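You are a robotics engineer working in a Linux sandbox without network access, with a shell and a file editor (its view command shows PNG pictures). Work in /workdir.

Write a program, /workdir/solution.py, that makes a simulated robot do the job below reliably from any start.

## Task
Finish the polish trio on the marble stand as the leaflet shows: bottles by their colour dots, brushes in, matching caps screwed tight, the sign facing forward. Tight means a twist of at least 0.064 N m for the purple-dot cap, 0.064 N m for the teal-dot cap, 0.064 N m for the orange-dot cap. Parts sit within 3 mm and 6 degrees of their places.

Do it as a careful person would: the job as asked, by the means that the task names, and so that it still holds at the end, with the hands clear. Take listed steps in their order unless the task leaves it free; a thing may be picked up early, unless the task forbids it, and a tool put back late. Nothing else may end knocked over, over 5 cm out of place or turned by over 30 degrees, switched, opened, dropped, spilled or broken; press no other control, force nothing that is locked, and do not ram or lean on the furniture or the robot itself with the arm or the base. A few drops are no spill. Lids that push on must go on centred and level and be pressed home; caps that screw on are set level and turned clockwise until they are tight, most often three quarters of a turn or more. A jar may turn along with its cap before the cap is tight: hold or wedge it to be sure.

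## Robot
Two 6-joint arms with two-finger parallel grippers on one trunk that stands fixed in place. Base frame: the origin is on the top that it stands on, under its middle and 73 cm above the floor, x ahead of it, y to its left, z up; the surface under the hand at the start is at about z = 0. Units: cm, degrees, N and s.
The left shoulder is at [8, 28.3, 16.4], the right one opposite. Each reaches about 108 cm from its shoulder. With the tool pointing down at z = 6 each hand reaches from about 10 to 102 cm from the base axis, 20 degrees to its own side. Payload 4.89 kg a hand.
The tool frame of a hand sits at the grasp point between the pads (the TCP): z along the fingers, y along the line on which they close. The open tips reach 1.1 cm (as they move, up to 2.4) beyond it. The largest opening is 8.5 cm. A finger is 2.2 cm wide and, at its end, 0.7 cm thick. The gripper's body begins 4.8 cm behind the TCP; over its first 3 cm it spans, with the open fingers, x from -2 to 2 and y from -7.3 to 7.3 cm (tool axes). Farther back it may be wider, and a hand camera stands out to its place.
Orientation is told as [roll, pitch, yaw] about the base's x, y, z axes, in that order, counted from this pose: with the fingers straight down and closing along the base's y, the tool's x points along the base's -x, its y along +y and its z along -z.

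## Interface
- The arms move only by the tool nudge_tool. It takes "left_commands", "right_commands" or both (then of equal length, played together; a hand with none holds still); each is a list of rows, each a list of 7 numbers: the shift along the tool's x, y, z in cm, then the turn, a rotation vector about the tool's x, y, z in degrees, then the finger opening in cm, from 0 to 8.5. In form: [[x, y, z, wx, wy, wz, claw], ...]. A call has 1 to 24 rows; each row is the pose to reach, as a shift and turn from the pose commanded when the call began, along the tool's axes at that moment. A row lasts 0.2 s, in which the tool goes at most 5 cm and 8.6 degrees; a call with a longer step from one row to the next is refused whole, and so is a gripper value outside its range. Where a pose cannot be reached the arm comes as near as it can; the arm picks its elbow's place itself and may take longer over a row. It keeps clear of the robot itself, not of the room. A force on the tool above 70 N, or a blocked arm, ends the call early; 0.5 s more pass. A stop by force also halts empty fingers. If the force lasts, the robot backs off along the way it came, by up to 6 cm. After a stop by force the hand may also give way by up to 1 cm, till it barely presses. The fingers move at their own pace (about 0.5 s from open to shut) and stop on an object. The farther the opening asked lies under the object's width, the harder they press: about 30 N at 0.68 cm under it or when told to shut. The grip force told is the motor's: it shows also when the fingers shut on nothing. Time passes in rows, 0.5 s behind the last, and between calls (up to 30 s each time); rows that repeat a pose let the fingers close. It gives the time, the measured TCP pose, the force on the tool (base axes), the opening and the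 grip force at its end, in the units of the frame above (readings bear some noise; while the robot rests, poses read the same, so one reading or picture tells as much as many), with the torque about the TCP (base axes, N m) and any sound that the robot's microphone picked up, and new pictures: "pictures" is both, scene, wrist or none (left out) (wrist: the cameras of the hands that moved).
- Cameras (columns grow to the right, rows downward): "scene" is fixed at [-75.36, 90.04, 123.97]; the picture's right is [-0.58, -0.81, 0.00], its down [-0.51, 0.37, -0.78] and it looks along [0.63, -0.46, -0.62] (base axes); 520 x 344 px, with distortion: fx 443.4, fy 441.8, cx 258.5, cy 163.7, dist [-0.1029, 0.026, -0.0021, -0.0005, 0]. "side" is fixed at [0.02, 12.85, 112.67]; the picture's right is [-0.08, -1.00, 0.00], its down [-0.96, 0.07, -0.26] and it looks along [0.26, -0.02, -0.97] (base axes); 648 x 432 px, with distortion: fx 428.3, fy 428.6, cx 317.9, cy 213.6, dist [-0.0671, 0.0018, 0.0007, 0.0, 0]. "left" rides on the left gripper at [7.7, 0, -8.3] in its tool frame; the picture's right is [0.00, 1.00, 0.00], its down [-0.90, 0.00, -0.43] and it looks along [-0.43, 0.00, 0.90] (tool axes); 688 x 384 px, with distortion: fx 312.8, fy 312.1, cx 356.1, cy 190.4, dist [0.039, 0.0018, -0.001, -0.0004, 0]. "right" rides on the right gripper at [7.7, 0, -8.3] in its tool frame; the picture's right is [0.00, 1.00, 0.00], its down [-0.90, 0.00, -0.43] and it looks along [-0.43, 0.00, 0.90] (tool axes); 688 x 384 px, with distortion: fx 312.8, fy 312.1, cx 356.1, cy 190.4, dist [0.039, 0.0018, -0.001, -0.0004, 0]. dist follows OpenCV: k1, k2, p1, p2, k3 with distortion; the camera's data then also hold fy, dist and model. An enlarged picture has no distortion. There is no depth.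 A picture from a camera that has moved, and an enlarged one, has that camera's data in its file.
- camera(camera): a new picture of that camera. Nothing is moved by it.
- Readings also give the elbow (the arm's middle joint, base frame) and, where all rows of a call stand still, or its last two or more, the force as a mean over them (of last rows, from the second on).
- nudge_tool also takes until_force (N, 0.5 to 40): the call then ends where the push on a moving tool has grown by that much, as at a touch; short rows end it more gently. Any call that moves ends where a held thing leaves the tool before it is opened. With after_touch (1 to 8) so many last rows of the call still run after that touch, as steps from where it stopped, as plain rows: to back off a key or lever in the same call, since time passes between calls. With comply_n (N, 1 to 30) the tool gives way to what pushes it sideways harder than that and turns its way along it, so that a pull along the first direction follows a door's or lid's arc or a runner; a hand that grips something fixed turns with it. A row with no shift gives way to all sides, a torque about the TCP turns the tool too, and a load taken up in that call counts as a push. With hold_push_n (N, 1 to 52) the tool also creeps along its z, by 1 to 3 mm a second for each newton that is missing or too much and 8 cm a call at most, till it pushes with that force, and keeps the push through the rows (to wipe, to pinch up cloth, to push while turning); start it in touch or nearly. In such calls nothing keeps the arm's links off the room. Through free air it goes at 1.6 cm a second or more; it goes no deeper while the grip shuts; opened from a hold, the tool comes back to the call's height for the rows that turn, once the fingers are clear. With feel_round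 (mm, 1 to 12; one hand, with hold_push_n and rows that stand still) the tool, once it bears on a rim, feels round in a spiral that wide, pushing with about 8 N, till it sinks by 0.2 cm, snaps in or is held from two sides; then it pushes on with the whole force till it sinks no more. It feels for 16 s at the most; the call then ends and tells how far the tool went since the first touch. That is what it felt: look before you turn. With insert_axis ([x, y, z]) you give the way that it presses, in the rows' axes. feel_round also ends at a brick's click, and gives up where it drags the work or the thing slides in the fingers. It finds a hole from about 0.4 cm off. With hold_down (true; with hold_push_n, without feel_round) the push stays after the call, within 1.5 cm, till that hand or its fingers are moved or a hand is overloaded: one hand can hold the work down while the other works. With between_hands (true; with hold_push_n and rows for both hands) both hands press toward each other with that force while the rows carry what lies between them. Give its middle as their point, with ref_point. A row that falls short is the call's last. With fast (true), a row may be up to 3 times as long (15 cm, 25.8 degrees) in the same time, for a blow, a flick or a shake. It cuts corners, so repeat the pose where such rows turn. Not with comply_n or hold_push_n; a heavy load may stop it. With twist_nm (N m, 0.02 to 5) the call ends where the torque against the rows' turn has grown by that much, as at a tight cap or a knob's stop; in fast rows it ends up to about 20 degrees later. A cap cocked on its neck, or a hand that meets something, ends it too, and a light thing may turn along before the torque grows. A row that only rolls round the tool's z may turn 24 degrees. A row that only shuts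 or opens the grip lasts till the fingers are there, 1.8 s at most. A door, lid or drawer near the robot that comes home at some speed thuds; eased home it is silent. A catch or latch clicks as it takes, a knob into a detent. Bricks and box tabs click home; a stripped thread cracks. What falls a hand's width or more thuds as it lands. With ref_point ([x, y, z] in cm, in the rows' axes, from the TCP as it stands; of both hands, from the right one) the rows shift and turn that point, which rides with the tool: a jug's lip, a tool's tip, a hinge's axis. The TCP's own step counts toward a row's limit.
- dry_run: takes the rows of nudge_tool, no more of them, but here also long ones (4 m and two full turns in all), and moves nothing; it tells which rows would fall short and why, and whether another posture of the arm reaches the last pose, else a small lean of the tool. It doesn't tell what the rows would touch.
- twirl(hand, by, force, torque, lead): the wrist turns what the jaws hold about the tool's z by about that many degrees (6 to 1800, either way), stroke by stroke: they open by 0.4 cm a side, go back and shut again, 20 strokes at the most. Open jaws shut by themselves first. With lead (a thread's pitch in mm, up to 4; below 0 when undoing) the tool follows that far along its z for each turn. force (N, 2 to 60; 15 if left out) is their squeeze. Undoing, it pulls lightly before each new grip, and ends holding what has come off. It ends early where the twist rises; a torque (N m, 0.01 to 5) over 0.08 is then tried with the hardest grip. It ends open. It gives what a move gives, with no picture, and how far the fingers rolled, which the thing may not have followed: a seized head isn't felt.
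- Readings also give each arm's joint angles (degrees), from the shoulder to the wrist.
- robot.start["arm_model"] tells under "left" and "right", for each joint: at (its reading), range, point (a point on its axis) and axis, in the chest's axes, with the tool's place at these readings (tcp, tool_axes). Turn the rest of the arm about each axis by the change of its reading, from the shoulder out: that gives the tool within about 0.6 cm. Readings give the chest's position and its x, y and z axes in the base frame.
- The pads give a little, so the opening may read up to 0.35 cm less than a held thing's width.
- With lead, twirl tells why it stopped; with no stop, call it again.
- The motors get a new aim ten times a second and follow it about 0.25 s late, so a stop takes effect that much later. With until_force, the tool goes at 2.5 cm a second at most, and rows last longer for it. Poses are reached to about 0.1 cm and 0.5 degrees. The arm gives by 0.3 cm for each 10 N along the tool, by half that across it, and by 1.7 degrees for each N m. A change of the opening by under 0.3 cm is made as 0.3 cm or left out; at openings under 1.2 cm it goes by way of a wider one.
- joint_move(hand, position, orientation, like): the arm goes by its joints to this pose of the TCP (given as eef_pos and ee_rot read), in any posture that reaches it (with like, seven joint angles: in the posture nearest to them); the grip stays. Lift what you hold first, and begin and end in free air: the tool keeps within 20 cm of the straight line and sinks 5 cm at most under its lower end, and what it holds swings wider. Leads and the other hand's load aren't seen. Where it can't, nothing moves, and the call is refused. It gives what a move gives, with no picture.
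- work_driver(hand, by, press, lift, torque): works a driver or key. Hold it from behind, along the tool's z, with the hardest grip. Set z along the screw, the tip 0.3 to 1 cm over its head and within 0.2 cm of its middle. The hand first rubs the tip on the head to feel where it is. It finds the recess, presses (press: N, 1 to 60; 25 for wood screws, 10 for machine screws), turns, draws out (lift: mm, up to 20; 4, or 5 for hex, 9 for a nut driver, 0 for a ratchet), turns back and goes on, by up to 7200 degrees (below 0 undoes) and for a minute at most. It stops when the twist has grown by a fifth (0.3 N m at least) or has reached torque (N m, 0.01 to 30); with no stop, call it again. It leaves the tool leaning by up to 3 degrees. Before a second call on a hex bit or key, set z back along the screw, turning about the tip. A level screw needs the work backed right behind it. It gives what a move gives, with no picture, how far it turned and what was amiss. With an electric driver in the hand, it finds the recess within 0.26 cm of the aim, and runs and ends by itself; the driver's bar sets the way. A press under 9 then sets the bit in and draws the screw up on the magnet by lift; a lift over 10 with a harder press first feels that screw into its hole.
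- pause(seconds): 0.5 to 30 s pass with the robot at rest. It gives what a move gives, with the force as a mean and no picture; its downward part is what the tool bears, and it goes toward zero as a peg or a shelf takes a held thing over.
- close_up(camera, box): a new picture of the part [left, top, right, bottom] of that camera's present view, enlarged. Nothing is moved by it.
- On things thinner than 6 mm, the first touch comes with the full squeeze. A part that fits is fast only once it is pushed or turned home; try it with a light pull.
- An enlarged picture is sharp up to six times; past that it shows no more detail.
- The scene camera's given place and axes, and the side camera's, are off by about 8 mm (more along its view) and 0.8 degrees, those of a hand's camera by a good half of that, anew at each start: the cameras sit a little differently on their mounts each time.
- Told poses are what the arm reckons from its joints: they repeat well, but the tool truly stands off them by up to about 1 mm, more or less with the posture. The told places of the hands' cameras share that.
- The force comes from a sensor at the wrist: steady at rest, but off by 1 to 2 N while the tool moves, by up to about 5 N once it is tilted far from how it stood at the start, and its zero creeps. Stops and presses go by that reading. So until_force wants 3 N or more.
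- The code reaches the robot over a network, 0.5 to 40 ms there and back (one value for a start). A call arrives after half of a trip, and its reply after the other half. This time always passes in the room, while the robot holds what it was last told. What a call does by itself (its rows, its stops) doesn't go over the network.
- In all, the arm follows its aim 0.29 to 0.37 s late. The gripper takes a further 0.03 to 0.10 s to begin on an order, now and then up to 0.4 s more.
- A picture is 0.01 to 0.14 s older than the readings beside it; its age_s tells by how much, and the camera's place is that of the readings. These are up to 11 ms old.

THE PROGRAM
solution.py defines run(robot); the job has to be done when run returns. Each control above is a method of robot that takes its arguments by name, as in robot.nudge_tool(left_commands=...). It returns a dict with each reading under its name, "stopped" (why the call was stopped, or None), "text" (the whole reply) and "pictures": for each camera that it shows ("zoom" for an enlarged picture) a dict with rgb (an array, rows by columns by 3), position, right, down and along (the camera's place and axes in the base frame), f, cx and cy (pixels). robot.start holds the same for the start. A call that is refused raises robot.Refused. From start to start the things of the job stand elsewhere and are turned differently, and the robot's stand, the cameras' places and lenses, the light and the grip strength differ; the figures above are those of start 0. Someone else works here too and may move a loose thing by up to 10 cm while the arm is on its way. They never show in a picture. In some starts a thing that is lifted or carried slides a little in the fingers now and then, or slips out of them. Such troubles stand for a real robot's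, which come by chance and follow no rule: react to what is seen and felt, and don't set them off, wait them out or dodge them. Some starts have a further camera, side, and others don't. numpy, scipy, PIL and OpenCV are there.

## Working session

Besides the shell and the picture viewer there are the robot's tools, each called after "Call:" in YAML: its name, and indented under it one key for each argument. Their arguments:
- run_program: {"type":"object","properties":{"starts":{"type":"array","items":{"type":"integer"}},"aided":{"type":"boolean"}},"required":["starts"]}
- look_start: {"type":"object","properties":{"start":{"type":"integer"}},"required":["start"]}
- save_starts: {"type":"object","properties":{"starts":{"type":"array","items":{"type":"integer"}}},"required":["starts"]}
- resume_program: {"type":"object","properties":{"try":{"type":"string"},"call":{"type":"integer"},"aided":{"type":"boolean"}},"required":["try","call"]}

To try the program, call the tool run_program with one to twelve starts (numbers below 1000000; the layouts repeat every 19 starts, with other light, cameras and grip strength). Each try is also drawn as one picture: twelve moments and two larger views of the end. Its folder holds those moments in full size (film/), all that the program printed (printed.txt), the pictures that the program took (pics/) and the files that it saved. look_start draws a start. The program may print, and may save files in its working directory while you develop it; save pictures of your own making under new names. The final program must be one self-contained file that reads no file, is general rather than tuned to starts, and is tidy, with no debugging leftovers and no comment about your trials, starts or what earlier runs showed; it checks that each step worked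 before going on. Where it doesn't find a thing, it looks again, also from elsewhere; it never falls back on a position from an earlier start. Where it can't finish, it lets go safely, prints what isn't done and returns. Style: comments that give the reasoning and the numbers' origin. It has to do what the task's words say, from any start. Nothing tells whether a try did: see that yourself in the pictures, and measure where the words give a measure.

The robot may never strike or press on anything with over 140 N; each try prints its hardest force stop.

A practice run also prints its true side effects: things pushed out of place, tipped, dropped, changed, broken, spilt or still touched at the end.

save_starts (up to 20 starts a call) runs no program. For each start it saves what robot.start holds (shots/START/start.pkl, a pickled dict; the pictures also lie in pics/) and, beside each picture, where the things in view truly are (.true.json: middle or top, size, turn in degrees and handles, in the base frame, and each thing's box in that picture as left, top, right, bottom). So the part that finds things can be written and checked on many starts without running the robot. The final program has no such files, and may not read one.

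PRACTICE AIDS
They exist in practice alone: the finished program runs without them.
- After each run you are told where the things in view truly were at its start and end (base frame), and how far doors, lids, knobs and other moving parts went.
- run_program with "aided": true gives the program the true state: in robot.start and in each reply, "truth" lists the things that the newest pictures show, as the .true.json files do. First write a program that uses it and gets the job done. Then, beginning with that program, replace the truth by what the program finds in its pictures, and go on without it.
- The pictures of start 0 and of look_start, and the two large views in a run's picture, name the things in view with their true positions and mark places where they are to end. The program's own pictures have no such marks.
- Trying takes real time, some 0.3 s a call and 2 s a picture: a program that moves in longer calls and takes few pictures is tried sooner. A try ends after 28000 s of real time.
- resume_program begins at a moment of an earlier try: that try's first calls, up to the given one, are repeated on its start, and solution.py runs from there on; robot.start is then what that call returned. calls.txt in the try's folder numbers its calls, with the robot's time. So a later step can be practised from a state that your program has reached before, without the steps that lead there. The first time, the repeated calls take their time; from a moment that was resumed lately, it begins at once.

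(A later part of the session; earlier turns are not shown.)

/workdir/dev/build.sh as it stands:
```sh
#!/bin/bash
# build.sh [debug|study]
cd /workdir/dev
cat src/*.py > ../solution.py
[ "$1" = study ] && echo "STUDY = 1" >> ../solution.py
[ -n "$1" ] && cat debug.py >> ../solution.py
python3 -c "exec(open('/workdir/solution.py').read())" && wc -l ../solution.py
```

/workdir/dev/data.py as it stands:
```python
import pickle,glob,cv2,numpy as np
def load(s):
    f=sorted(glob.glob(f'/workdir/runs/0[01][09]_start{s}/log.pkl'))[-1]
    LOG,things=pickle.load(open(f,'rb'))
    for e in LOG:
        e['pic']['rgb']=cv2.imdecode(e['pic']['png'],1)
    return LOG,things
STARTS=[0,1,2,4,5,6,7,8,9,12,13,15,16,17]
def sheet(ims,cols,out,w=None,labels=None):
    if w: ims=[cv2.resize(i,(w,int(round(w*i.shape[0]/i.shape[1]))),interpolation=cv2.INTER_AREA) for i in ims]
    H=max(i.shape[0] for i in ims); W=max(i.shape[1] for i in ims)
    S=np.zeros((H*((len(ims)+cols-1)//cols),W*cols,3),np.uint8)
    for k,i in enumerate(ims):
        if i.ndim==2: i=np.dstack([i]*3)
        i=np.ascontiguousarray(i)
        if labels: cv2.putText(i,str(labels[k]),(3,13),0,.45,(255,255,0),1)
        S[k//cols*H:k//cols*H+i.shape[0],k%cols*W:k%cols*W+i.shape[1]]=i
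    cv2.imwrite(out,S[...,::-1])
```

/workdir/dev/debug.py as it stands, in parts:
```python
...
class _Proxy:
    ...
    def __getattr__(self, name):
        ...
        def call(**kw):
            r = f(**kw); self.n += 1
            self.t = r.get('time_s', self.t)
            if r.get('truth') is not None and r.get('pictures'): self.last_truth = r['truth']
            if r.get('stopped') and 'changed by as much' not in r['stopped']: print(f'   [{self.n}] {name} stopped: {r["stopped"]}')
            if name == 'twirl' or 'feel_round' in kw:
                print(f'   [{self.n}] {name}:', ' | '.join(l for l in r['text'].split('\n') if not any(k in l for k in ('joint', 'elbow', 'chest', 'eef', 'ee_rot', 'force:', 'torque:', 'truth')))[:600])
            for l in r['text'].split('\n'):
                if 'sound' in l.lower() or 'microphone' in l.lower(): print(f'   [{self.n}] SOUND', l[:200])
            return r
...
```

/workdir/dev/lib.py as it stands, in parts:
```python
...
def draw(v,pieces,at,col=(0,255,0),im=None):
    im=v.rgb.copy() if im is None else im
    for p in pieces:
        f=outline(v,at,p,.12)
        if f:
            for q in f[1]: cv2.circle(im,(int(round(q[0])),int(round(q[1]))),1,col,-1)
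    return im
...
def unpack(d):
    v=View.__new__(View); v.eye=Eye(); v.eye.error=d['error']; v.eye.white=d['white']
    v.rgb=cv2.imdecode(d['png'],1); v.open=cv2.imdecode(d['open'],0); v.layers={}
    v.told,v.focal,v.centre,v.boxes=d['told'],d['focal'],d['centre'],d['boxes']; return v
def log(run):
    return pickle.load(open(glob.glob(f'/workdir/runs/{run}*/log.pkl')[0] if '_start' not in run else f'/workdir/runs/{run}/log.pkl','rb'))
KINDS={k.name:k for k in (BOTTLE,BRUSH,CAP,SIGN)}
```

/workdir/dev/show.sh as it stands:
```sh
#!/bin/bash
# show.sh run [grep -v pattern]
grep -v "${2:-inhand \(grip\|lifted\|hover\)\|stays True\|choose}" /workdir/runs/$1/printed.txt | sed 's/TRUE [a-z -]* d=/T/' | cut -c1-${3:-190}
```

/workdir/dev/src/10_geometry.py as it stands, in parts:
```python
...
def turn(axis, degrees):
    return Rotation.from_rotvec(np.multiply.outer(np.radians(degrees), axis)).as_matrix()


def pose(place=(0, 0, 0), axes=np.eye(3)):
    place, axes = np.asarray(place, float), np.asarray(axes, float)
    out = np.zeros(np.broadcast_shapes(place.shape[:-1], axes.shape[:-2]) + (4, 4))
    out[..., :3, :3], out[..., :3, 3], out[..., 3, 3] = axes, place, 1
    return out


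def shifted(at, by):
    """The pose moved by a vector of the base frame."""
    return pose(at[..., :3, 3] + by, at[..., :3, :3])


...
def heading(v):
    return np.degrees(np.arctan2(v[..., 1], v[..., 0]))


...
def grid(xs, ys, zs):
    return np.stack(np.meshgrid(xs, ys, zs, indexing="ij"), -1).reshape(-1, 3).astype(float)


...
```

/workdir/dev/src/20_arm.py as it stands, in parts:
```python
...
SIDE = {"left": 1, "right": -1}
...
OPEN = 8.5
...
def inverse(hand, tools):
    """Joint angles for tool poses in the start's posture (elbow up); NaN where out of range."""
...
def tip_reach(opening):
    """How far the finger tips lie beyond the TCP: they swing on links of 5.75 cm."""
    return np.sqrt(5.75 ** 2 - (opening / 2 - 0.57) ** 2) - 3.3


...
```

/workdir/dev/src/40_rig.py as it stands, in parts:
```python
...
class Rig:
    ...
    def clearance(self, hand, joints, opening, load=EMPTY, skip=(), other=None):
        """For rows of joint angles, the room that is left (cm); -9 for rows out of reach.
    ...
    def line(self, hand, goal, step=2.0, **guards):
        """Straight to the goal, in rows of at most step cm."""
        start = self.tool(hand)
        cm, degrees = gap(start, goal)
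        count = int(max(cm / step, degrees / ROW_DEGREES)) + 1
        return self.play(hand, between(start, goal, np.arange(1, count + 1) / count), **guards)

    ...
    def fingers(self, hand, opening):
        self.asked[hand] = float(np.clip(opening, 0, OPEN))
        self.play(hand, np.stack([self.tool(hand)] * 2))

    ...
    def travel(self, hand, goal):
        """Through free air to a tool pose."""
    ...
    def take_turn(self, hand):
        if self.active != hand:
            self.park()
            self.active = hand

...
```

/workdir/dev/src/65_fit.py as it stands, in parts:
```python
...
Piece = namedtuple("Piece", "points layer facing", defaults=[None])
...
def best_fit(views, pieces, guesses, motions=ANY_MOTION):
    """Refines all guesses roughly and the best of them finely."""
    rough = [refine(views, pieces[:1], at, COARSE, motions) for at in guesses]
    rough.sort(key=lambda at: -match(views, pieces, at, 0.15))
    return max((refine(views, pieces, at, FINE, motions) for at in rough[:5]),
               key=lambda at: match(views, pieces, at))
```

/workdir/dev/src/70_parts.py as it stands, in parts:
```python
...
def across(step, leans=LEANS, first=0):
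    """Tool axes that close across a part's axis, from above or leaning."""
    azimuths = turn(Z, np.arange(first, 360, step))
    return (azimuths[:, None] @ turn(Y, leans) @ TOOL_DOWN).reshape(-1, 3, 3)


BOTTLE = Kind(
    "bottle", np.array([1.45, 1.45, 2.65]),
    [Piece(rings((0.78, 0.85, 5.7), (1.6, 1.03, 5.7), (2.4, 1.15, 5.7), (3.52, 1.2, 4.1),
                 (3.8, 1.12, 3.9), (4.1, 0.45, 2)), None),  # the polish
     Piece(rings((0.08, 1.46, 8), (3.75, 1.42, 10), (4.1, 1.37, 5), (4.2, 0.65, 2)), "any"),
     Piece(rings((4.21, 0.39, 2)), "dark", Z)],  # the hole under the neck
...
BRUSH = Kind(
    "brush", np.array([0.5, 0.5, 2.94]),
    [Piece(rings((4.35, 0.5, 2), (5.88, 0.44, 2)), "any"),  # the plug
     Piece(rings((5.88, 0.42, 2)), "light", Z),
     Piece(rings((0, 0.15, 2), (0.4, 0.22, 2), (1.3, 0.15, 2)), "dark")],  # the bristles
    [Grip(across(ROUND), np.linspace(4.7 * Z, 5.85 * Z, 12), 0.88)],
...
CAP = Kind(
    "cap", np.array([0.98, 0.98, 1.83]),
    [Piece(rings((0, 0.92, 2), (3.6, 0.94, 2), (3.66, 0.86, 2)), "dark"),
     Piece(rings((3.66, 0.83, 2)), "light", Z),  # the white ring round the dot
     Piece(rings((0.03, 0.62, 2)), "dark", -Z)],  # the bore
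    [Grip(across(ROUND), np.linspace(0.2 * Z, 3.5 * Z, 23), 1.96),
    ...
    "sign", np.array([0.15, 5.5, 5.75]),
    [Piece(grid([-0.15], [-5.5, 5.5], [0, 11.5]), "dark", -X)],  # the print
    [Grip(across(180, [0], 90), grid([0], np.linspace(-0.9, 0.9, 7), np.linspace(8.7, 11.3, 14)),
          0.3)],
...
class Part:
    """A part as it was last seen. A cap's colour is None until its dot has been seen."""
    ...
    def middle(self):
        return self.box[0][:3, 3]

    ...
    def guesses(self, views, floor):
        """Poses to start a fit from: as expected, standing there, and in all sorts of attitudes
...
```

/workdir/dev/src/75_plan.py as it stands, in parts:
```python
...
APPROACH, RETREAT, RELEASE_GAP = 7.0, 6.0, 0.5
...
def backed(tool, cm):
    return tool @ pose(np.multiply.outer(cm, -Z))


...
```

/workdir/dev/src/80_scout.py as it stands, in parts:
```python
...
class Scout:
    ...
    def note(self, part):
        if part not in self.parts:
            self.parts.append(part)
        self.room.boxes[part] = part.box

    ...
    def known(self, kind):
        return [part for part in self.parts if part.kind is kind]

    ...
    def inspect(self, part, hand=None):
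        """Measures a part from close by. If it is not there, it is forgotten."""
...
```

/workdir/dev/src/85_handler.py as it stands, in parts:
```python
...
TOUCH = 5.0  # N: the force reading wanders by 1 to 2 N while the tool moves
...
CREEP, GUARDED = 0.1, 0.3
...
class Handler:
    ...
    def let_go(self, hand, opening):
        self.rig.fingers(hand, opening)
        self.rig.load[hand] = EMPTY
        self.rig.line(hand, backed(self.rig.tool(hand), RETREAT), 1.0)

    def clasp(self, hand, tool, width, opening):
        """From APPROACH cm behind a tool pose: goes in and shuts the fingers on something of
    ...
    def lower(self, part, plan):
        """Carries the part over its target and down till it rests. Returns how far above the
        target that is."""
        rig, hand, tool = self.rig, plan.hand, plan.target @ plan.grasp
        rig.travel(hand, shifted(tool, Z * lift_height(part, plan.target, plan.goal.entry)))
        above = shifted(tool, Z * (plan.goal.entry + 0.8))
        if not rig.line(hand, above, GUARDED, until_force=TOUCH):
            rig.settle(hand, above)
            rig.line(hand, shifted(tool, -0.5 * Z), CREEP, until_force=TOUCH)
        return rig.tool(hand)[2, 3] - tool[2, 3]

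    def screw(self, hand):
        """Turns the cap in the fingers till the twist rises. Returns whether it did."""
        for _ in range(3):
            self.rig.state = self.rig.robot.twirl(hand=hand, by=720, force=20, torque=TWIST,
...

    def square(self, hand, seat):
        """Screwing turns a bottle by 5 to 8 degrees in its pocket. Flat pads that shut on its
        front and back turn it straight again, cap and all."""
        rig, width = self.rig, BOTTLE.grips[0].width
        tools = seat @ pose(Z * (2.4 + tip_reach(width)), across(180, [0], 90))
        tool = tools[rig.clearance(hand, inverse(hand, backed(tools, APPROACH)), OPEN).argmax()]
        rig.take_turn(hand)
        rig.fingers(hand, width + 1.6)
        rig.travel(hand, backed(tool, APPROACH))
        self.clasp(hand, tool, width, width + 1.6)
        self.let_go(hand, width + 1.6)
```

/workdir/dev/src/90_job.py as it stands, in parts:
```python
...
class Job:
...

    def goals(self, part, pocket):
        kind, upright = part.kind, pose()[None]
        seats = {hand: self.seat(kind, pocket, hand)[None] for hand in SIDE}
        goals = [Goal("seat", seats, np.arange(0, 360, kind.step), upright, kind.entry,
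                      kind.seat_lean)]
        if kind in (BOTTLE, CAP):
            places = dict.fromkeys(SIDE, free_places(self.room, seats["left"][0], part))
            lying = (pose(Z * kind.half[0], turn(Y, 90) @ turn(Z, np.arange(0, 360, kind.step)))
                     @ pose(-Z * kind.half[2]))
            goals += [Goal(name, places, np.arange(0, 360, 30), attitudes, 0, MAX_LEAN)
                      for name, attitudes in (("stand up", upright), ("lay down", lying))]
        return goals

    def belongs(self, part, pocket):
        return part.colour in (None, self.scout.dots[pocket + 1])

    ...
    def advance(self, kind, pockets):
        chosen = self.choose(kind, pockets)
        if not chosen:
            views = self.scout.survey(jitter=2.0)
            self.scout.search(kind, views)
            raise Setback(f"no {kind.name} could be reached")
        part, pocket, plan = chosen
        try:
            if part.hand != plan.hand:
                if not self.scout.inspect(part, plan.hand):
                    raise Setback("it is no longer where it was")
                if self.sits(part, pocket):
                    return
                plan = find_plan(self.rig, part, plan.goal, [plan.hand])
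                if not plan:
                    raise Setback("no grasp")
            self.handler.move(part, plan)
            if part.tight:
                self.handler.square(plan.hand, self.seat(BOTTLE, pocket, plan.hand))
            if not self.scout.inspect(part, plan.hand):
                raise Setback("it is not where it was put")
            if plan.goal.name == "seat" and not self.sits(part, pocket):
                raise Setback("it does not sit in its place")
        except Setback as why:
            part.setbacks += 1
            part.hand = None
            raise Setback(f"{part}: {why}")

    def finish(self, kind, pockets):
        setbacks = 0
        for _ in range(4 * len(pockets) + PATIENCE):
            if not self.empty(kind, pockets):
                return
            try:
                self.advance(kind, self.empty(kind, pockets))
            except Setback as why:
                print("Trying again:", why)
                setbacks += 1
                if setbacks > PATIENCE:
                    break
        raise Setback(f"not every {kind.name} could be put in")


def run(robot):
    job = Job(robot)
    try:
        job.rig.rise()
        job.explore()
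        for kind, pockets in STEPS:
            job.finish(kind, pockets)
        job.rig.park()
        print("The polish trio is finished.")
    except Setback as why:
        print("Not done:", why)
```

```bash
cd /workdir; dev/show.sh 015_start5 | sed -n '12,200p' | grep -v sign; echo; grep -h inhand runs/015_start2/printed.txt | sed 's/TRUE [a-z -]* d=.*\] yaw/yaw/' | grep "down\|hover" | cut -c1-130
```

```text
[92 172s] searched cap ['purple cap', 'teal cap', 'orange cap']
[92 172s] MOVE purple bottle -> seat left score=4.46 lean 0/0 open 4.9 grasp [ 0.2  -0.    4.33] target [30.11  5.61  1.41]
[108 204s]    inhand down w=2.96 f=23.2 dtool=[ 0.02  0.02 -0.  ] tilt exp 0 T[-0.02  0.02  0.  ] yaw -91.0 tilt 0
[108 204s]    lowered short=0.04 force=[0.4, -0.1, 0.2]
[116 214s]    fit purple bottle n=3 q=0.99 mid=[30.09  5.68  4.02] tilt=0 yaw=0.1 0.6s T[-0.09  0.02  0.08] yaw -90.0 tilt 0
[116 214s] MOVE teal bottle -> seat right score=4.42 lean 0/0 open 4.9 grasp [-0.2   0.    4.33] target [30.12  0.04  1.47]
[137 256s]    inhand down w=2.96 f=23.4 dtool=[ 0.1  -0.05  0.01] tilt exp 0 T[-0.1  -0.05 -0.01] yaw 91.0 tilt 0
[137 256s]    lowered short=-0.01 force=[0.4, 0.7, 1.3]
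[145 270s]    fit teal bottle n=3 q=0.97 mid=[30.12  0.03  4.05] tilt=0 yaw=0.6 0.6s T[-0.12 -0.03  0.05] yaw 91.0 tilt 0
[145 270s] MOVE orange bottle -> seat right score=4.41 lean 0/0 open 4.9 grasp [-0.2   0.    4.33] target [30.12 -5.56  1.47]
[162 302s]    inhand down w=2.96 f=23.5 dtool=[ 0.03 -0.02 -0.06] tilt exp 0 T[-0.03 -0.02  0.06] yaw 179.0 tilt 0
[162 302s]    lowered short=0.52 force=[0.1, 0.3, -0.6]
[169 320s]    lowered short=-0.03 force=[0.5, 0.6, 0.3]
Trying again: orange bottle: it came to rest 0.5 cm too high
[177 335s]    fit orange bottle n=3 q=0.99 mid=[22.28 14.64  3.27] tilt=0 yaw=159.5 0.7s T[-0.08 -0.04  0.03] yaw 159.0 tilt 0
[177 335s] MOVE orange bottle -> seat right score=4.42 lean 0/0 open 4.9 grasp [ 0.2  -0.    4.33] target [30.12 -5.56  1.47]
[197 371s]    inhand down w=2.96 f=23.7 dtool=[ 0.2  -0.08 -0.03] tilt exp 0 T[-0.2  -0.08  0.03] yaw 180.0 tilt 0
[197 371s]    lowered short=-0.05 force=[0.7, -0.2, 0.8]
[205 382s]    fit orange bottle n=3 q=0.99 mid=[30.02 -5.55  4.08] tilt=0 yaw=179.7 0.7s T[-0.12 -0.05  0.02] yaw 180.0 tilt 0
[211 399s]    fit brush n=3 q=0.79 mid=[ 29.02 -24.22   4.36] tilt=0 yaw=0.0 0.4s T[-0.12 -0.08  0.04] yaw -96.0 tilt 0
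[211 399s] MOVE brush -> seat right score=4.75 lean 0/0 open 2.9 grasp [0.   0.   7.27] target [30.12  0.04  2.47]
[229 442s]    inhand down w=0.88 f=19.3 dtool=[ 0.03 -0.05  0.01] tilt exp 0 T[-0.06 -0.03 -0.01] yaw -50.0 tilt 0
[229 442s]    lowered short=-0.10 force=[0.4, 0.2, 0.3]
[237 456s]    fit brush n=3 q=0.87 mid=[30.2   0.05  5.24] tilt=0 yaw=0.0 0.3s T[-0.1  -0.05  0.06] yaw -51.0 tilt 0
[243 473s]    fit brush n=3 q=0.47 mid=[ 29.46 -20.07   3.62] tilt=0 yaw=0.0 0.3s T[-0.06 -0.03  0.78] yaw -96.0 tilt 0
[245 476s]    fit brush n=4 q=0.83 mid=[ 29.48 -20.07   4.26] tilt=0 yaw=0.0 0.3s T[-0.08 -0.03  0.14] yaw -96.0 tilt 0
[245 476s] MOVE brush -> seat right score=4.77 lean 0/0 open 2.9 grasp [0.   0.   7.42] target [30.12 -5.56  2.47]
[264 523s]    inhand down w=0.88 f=19.7 dtool=[ 0.03 -0.04 -0.07] tilt exp 1 T[-0.05 -0.    0.07] yaw -65.0 tilt 0
[264 523s]    lowered short=-0.18 force=[0.2, 0.0, 0.2]
[272 537s]    fit brush n=3 q=0.86 mid=[30.06 -5.52  5.3 ] tilt=0 yaw=0.0 0.3s T[-0.06 -0.08 -0.  ] yaw -62.0 tilt 0
[278 555s]    fit brush n=3 q=0.90 mid=[ 29.95 -15.89   4.33] tilt=0 yaw=0.0 0.3s T[-0.05 -0.01  0.07] yaw -96.0 tilt 0
[278 555s] MOVE brush -> seat right score=4.75 lean 0/0 open 2.9 grasp [0.   0.   7.27] target [30.11  5.64  2.47]
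[297 604s]    inhand down w=0.88 f=18.7 dtool=[-0.04 -0.08 -0.05] tilt exp 0 T[-0.01 -0.09  0.05] yaw -50.0 tilt 0
[297 604s]    lowered short=-0.16 force=[0.5, 0.2, 0.4]
[305 618s]    fit brush n=3 q=0.87 mid=[30.13  5.68  5.24] tilt=0 yaw=0.0 0.3s T[-0.03 -0.08  0.06] yaw -50.0 tilt 0
[305 618s] MOVE purple cap -> seat right score=3.98 lean 0/0 open 4.0 grasp [0.   0.   4.89] target [30.11  5.64  6.07]
[325 650s]    inhand down w=1.96 f=19.2 dtool=[0.08 0.07 0.05] tilt exp 0 T[-0.07 -0.08 -0.05] yaw -52.0 tilt 0
[325 650s]    lowered short=0.66 force=[0.3, 0.4, 0.4]
[333 669s]    lowered short=-0.00 force=[0.3, 0.1, -0.1]
Trying again: purple cap: it came to rest 0.7 cm too high
[342 693s]    fit purple cap n=3 q=0.83 mid=[ 22.53 -14.81   2.45] tilt=0 yaw=0.0 0.7s T[-0.03  0.01  0.05] yaw -96.0 tilt 0
[342 693s] MOVE purple cap -> seat left score=4.11 lean 0/0 open 4.0 grasp [0.   0.   4.89] target [30.11  5.61  6.01]
[362 726s]    inhand down w=1.96 f=21.7 dtool=[0.13 0.01 0.04] tilt exp 0 T[-0.13  0.02 -0.03] yaw -96.0 tilt 0
[362 726s]    lowered short=0.09 force=[-0.2, -0.5, 0.0]
   [363] twirl stopped: the twist at the wrist rose to the torque asked for
   [363] twirl: time_s: 764.3 | left_width: 3.04 | right_width: 2.96 | fingers rolled: 497.0 | strokes: 5 | stopped: the twist at the wrist rose to the torque asked for
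[381 798s]    fit purple cap n=3 q=0.62 mid=[30.14  5.56  5.84] tilt=176 yaw=104.1 0.8s T[-0.04  0.04  1.66] yaw 82.0 tilt 0
[383 802s]    fit purple cap n=4 q=0.61 mid=[30.09  5.58  5.85] tilt=178 yaw=74.1 0.6s T[0.01 0.02 1.65] yaw 82.0 tilt 0
[385 805s]    fit purple cap n=5 q=0.80 mid=[30.11  5.62  7.51] tilt=0 yaw=0.0 0.8s T[-0.01 -0.02 -0.01] yaw 82.0 tilt 0
[385 805s] MOVE orange cap -> stand up left score=3.04 lean 30/60 open 4.0 grasp [-1.82  0.    2.67] target [18.  6.  0.]
[406 849s]    inhand down w=1.96 f=24.3 dtool=[ 0.01 -0.02 -0.05] tilt exp 0 T[-0.02 -0.04  0.04] yaw -96.0 tilt 0
[406 849s]    lowered short=0.03 force=[-0.3, -1.6, 1.1]
[414 865s]    fit orange cap n=3 q=0.84 mid=[18.06  6.07  1.87] tilt=0 yaw=0.0 0.7s T[-0.06  0.03  0.03] yaw -96.0 tilt 0
[414 865s] MOVE orange cap -> seat left score=3.99 lean 0/0 open 4.0 grasp [0.   0.   4.89] target [30.07 -5.59  6.01]
[434 897s]    inhand down w=1.96 f=20.8 dtool=[-0.03 -0.04  0.03] tilt exp 0 T[-0.04 -0.03 -0.03] yaw -111.0 tilt 0
[434 897s]    lowered short=0.09 force=[-0.1, 0.3, 0.4]
   [435] twirl stopped: the twist at the wrist rose to the torque asked for
   [435] twirl: time_s: 941.4 | left_width: 3.04 | right_width: 2.96 | fingers rolled: 558.0 | strokes: 6 | stopped: the twist at the wrist rose to the torque asked for
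[452 975s]    fit orange cap n=3 q=0.78 mid=[30.07 -5.55  7.52] tilt=0 yaw=0.0 0.7s T[-0.07 -0.05 -0.02] yaw 65.0 tilt 0
[452 975s] MOVE teal cap -> lay down left score=4.77 lean 0/0 open 4.0 grasp [-2.29  0.    1.85] target [18.91  1.58  0.98]
[471 1012s]    inhand down w=1.92 f=18.7 dtool=[-0.11  0.06  0.05] tilt exp 90 T[ 0.   -0.12 -0.05] yaw 150.0 tilt 90
[471 1012s]    lowered short=0.07 force=[0.2, 0.0, 0.0]
[479 1024s]    fit teal cap n=3 q=1.00 mid=[17.91  0.02  1.  ] tilt=90 yaw=59.9 0.5s T[-0.11 -0.02  0.  ] yaw 150.0 tilt 90
[479 1024s] MOVE teal cap -> stand up left score=3.20 lean 45/45 open 4.0 grasp [-1.83  0.    3.68] target [18.  0.  0.]
[499 1070s]    inhand down w=1.96 f=24.5 dtool=[ 0.05 -0.01 -0.06] tilt exp 0 T[0.02 0.01 0.08] yaw 74.0 tilt 1
[499 1070s]    lowered short=-0.01 force=[-0.5, 3.4, -1.5]
[507 1085s]    fit teal cap n=3 q=0.83 mid=[18.03 -0.01  1.84] tilt=0 yaw=0.0 0.7s T[-0.03  0.01  0.06] yaw 74.0 tilt 0
[507 1085s] MOVE teal cap -> seat left score=4.02 lean 0/0 open 4.0 grasp [0.   0.   4.89] target [30.09  0.01  6.01]
[527 1119s]    inhand down w=1.96 f=19.0 dtool=[ 0.03 -0.02  0.06] tilt exp 0 T[-0.03 -0.02 -0.06] yaw 73.0 tilt 0
[527 1119s]    lowered short=0.12 force=[-0.2, 0.8, -0.1]
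   [528] twirl stopped: the twist at the wrist rose to the torque asked for
   [528] twirl: time_s: 1155.1 | left_width: 2.96 | right_width: 2.96 | fingers rolled: 497.0 | strokes: 5 | stopped: the twist at the wrist rose to the torque asked for
[546 1191s]    fit teal cap n=3 q=0.77 mid=[30.04 -0.    7.52] tilt=0 yaw=0.0 0.8s T[-0.04  0.   -0.02] yaw -113.0 tilt 0
[555 1205s]    stays False off=0.00 q=0.00 T[-0.08 -0.02  0.16] yaw -82.0 tilt 0
[565 1226s]    stays False off=0.00 q=0.00 T[-0.12 -0.04  0.13] yaw -82.0 tilt 0
[574 1238s]    stays False off=0.00 q=0.00 T[-0.12 -0.04  0.11] yaw -82.0 tilt 0
[583 1251s]    stays False off=0.00 q=0.00 T[-0.13 -0.04  0.12] yaw -82.0 tilt 0
[592 1264s]    stays False off=0.00 q=0.00 T[-0.15 -0.01  0.14] yaw -82.0 tilt 0
[592 1264s] END cpu 120

[100 175s]    inhand hover w=2.97 f=20.0 dtool=[-0.01  0.02 -0.09] tilt exp 0 yaw -180.0 tilt 0
[107 187s]    inhand down w=2.97 f=20.1 dtool=[ 0.04  0.03 -0.11] tilt exp 0 yaw 180.0 tilt 0
[128 224s]    inhand hover w=2.97 f=19.9 dtool=[ 0.01 -0.01 -0.01] tilt exp 0 yaw -91.0 tilt 0
[135 236s]    inhand down w=2.97 f=20.2 dtool=[ 0.02  0.01 -0.09] tilt exp 0 yaw -91.0 tilt 0
[156 272s]    inhand hover w=2.97 f=20.2 dtool=[ 0.01 -0.03 -0.04] tilt exp 0 yaw -180.0 tilt 0
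[163 285s]    inhand down w=2.97 f=20.5 dtool=[ 0.04 -0.05 -0.14] tilt exp 0 yaw -180.0 tilt 0
[188 351s]    inhand hover w=0.87 f=14.5 dtool=[ 0.01 -0.06 -0.1 ] tilt exp 0 yaw -39.0 tilt 0
[196 368s]    inhand down w=0.87 f=14.4 dtool=[-0.08 -0.03 -0.15] tilt exp 0 yaw -39.0 tilt 0
[220 422s]    inhand hover w=0.87 f=13.0 dtool=[ 0.05  0.   -0.07] tilt exp 0 yaw -38.0 tilt 0
[228 440s]    inhand down w=0.87 f=13.1 dtool=[-0.04 -0.03 -0.15] tilt exp 0 yaw -39.0 tilt 0
[252 495s]    inhand hover w=0.87 f=12.7 dtool=[-0.06 -0.06 -0.06] tilt exp 0 yaw -38.0 tilt 0
[260 512s]    inhand down w=0.87 f=12.4 dtool=[-0.08 -0.09 -0.09] tilt exp 0 yaw -38.0 tilt 0
[282 555s]    inhand hover w=1.96 f=21.0 dtool=[ 0.05 -0.01  0.01] tilt exp 0 yaw -83.0 tilt 1
[289 567s]    inhand down w=1.96 f=20.5 dtool=[ 0.05 -0.   -0.01] tilt exp 0 yaw -83.0 tilt 0
[315 669s]    inhand hover w=3.68 f=20.1 dtool=[ 0.04 -0.02 -0.07] tilt exp 90 yaw 120.0 tilt 90
[321 680s]    inhand down w=3.68 f=20.5 dtool=[ 0.03 -0.   -0.08] tilt exp 90 yaw 120.0 tilt 90
[342 722s]    inhand hover w=1.96 f=20.6 dtool=[ 0.   -0.02  0.02] tilt exp 0 yaw 110.0 tilt 1
[348 733s]    inhand down w=1.96 f=20.5 dtool=[-0.04  0.02 -0.04] tilt exp 0 yaw 110.0 tilt 1
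[369 769s]    inhand hover w=1.96 f=20.8 dtool=[ 0.05 -0.02 -0.04] tilt exp 0 yaw 110.0 tilt 0
[376 781s]    inhand down w=1.96 f=20.1 dtool=[ 0.09 -0.01 -0.04] tilt exp 0 yaw 110.0 tilt 0
[405 879s]    inhand hover w=1.96 f=20.6 dtool=[-0.09  0.04 -0.09] tilt exp 90 yaw 31.0 tilt 89
[411 890s]    inhand down w=1.96 f=20.8 dtool=[-0.02 -0.01 -0.07] tilt exp 90 yaw 3.0 tilt 90
[434 934s]    inhand hover w=1.96 f=21.2 dtool=[ 0.    0.   -0.13] tilt exp 0 yaw 20.0 tilt 0
[440 944s]    inhand down w=1.96 f=20.7 dtool=[ 0.03 -0.02 -0.14] tilt exp 0 yaw 20.0 tilt 0
[459 982s]    inhand hover w=1.96 f=21.5 dtool=[0.05 0.03 0.05] tilt exp 0 yaw 20.0 tilt 1
[466 995s]    inhand down w=1.96 f=21.0 dtool=[-0.05  0.04  0.  ] tilt exp 1 yaw 19.0 tilt 0
```

```bash
cd /workdir && cat > dev/t2.py <<'EOF'
exec(open('dev/lib.py').read())
L=log('015_start5'); ims=[];lab=[]
for e in L:
    if e['tag']=='fit' and e['n'] in (381,552) or e['tag']=='stays' and e['n'] in (555,565,592):
        p=Part(KINDS[e['kind']],e['colour'],e['at']); V=[unpack(d) for d in e['views']]
        for v in V:
            ims.append(draw(v,p.pieces,e['at'])); lab.append(e['n'])
sheet(ims,3,'dev/a.png',460,lab)
EOF
python3 dev/t2.py
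```

```text
(no output)
```

View /workdir/dev/a.png

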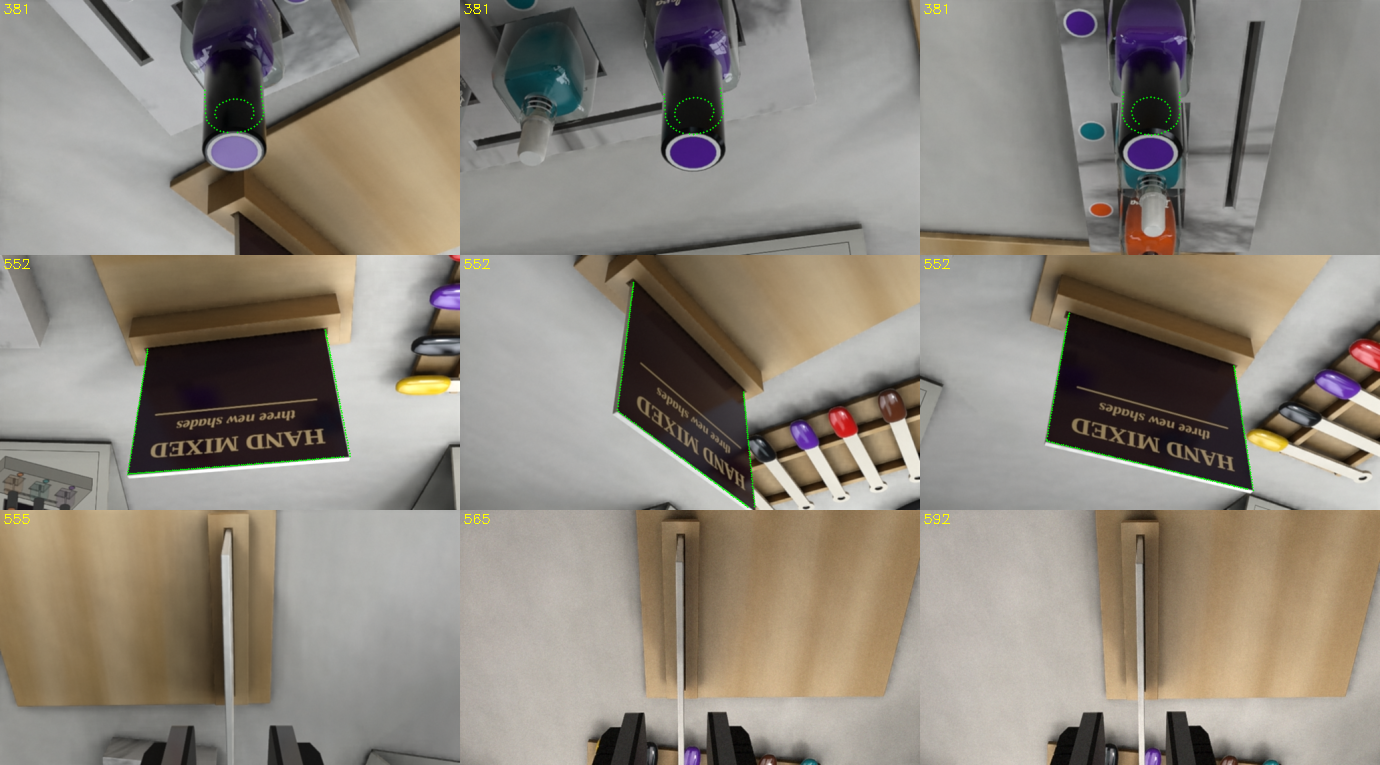

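```bash
cd /workdir/dev && python3 - <<'EOF'
p='/workdir/dev/src/65_fit.py'; s=open(p).read()
s=s.replace('''    """Refines all guesses roughly and the best of them finely."""''','''    """Refines all guesses roughly, and the best of them and the first guess itself finely."""''')
s=s.replace("for at in rough[:5]),","for at in [guesses[0], *rough[:5]]),")
open(p,'w').write(s)
p='/workdir/dev/src/70_parts.py'; s=open(p).read()
s=s.replace('''"dark", -X)],  # the print
''','''"dark", -X),  # the print
     Piece(grid([-0.15, 0.15], [-5.5, 5.5], [11.5]), "any", Z)],  # the white top edge
''')
open(p,'w').write(s)
p='/workdir/dev/src/85_handler.py'; s=open(p).read()
s=s.replace('''            rig.line(hand, shifted(tool, -0.5 * Z), CREEP, until_force=TOUCH)
''','''            rig.line(hand, shifted(tool, -0.5 * Z), CREEP, until_force=TOUCH)
        if plan.goal.entry and rig.tool(hand)[2, 3] - tool[2, 3] > 0.25:
            # The fits leave about 1 mm of play, so a part may catch on a rim.
            rig.play(hand, np.stack([rig.tool(hand)] * 3), hold_push_n=9, feel_round=3,
                     insert_axis=(-Z @ tool[:3, :3]).tolist())
''')
i=s.index('    def square')
s=s[:i]+'''    def square(self, bottle, degrees):
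        """Turns a capped bottle in its pocket. It is held by its body, front and back, as turning
        it back by the cap could loosen that."""
        rig, hand, width = self.rig, bottle.hand, BOTTLE.grips[0].width
        tools = bottle.at @ pose(Z * (2.4 + tip_reach(width)), across(90, [0]))
        tools = tools[np.abs(tools[:, 0, 1]) > 0.7]
        tool = tools[rig.clearance(hand, inverse(hand, backed(tools, APPROACH)), OPEN).argmax()]
        rig.take_turn(hand)
        rig.fingers(hand, width + 1.6)
        rig.travel(hand, backed(tool, APPROACH))
        self.clasp(hand, tool, width, width + 1.6)
        rig.line(hand, pose(tool[:3, 3], turn(Z, degrees) @ tool[:3, :3]))
        self.let_go(hand, width + 1.6)


'''
open(p,'w').write(s)
p='/workdir/dev/src/90_job.py'; s=open(p).read()
s=s.replace('''            if part.tight:
                self.handler.square(plan.hand, self.seat(BOTTLE, pocket, plan.hand))
''','')
s=s.replace('''    def goals(self, part, pocket):
        kind, upright = part.kind, pose()[None]
        seats = {hand: self.seat(kind, pocket, hand)[None] for hand in SIDE}
''','''    def bottle(self, pocket):
        return next(part for part in self.scout.known(BOTTLE) if self.belongs(part, pocket))

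    def play(self, pocket):
        """How far (cm, level) and by how many degrees a bottle stands off its pocket's middle."""
        bottle = self.bottle(pocket)
        seat = self.seat(BOTTLE, pocket, bottle.hand)
        return ((bottle.at - seat)[:3, 3] * [1, 1, 0],
                (heading(bottle.at[:3, 0]) - heading(seat[:3, 0]) + 45) % 90 - 45)

    def goals(self, part, pocket):
        kind, upright = part.kind, pose()[None]
        off = self.play(pocket)[0] if kind in (BRUSH, CAP) else 0
        seats = {hand: shifted(self.seat(kind, pocket, hand), off)[None] for hand in SIDE}
''')
s=s.replace('''    def finish(self''','''    def straighten(self, pocket):
        """Screwing turns a bottle by 5 to 8 degrees in its pocket. Its angle is measured to
        about 1.5 degrees."""
        bottle = self.bottle(pocket)
        for _ in range(4):
            if not self.scout.inspect(bottle, self.rig.active):
                self.scout.note(bottle)
                continue
            degrees = self.play(pocket)[1]
            if abs(degrees) < 2.5:
                return
            self.handler.square(bottle, -degrees)

    def finish(self''')
s=s.replace('''            job.finish(kind, pockets)
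''','''            job.finish(kind, pockets)
            for pocket in pockets if kind is CAP else ():
                job.straighten(pocket)
''')
open(p,'w').write(s)
p='/workdir/dev/debug.py'; s=open(p).read()
s=s.replace("if r.get('stopped') and 'changed by as much' not in r['stopped']:","if r.get('stopped') and 'changed by as much' not in r['stopped'] and name != 'twirl':")
s=s.replace("'torque:', 'truth')","'torque:', 'truth', 'time_s', 'right_width', 'left_width')")
open(p,'w').write(s)
EOF
./build.sh study
```

```text
1683 ../solution.py
```

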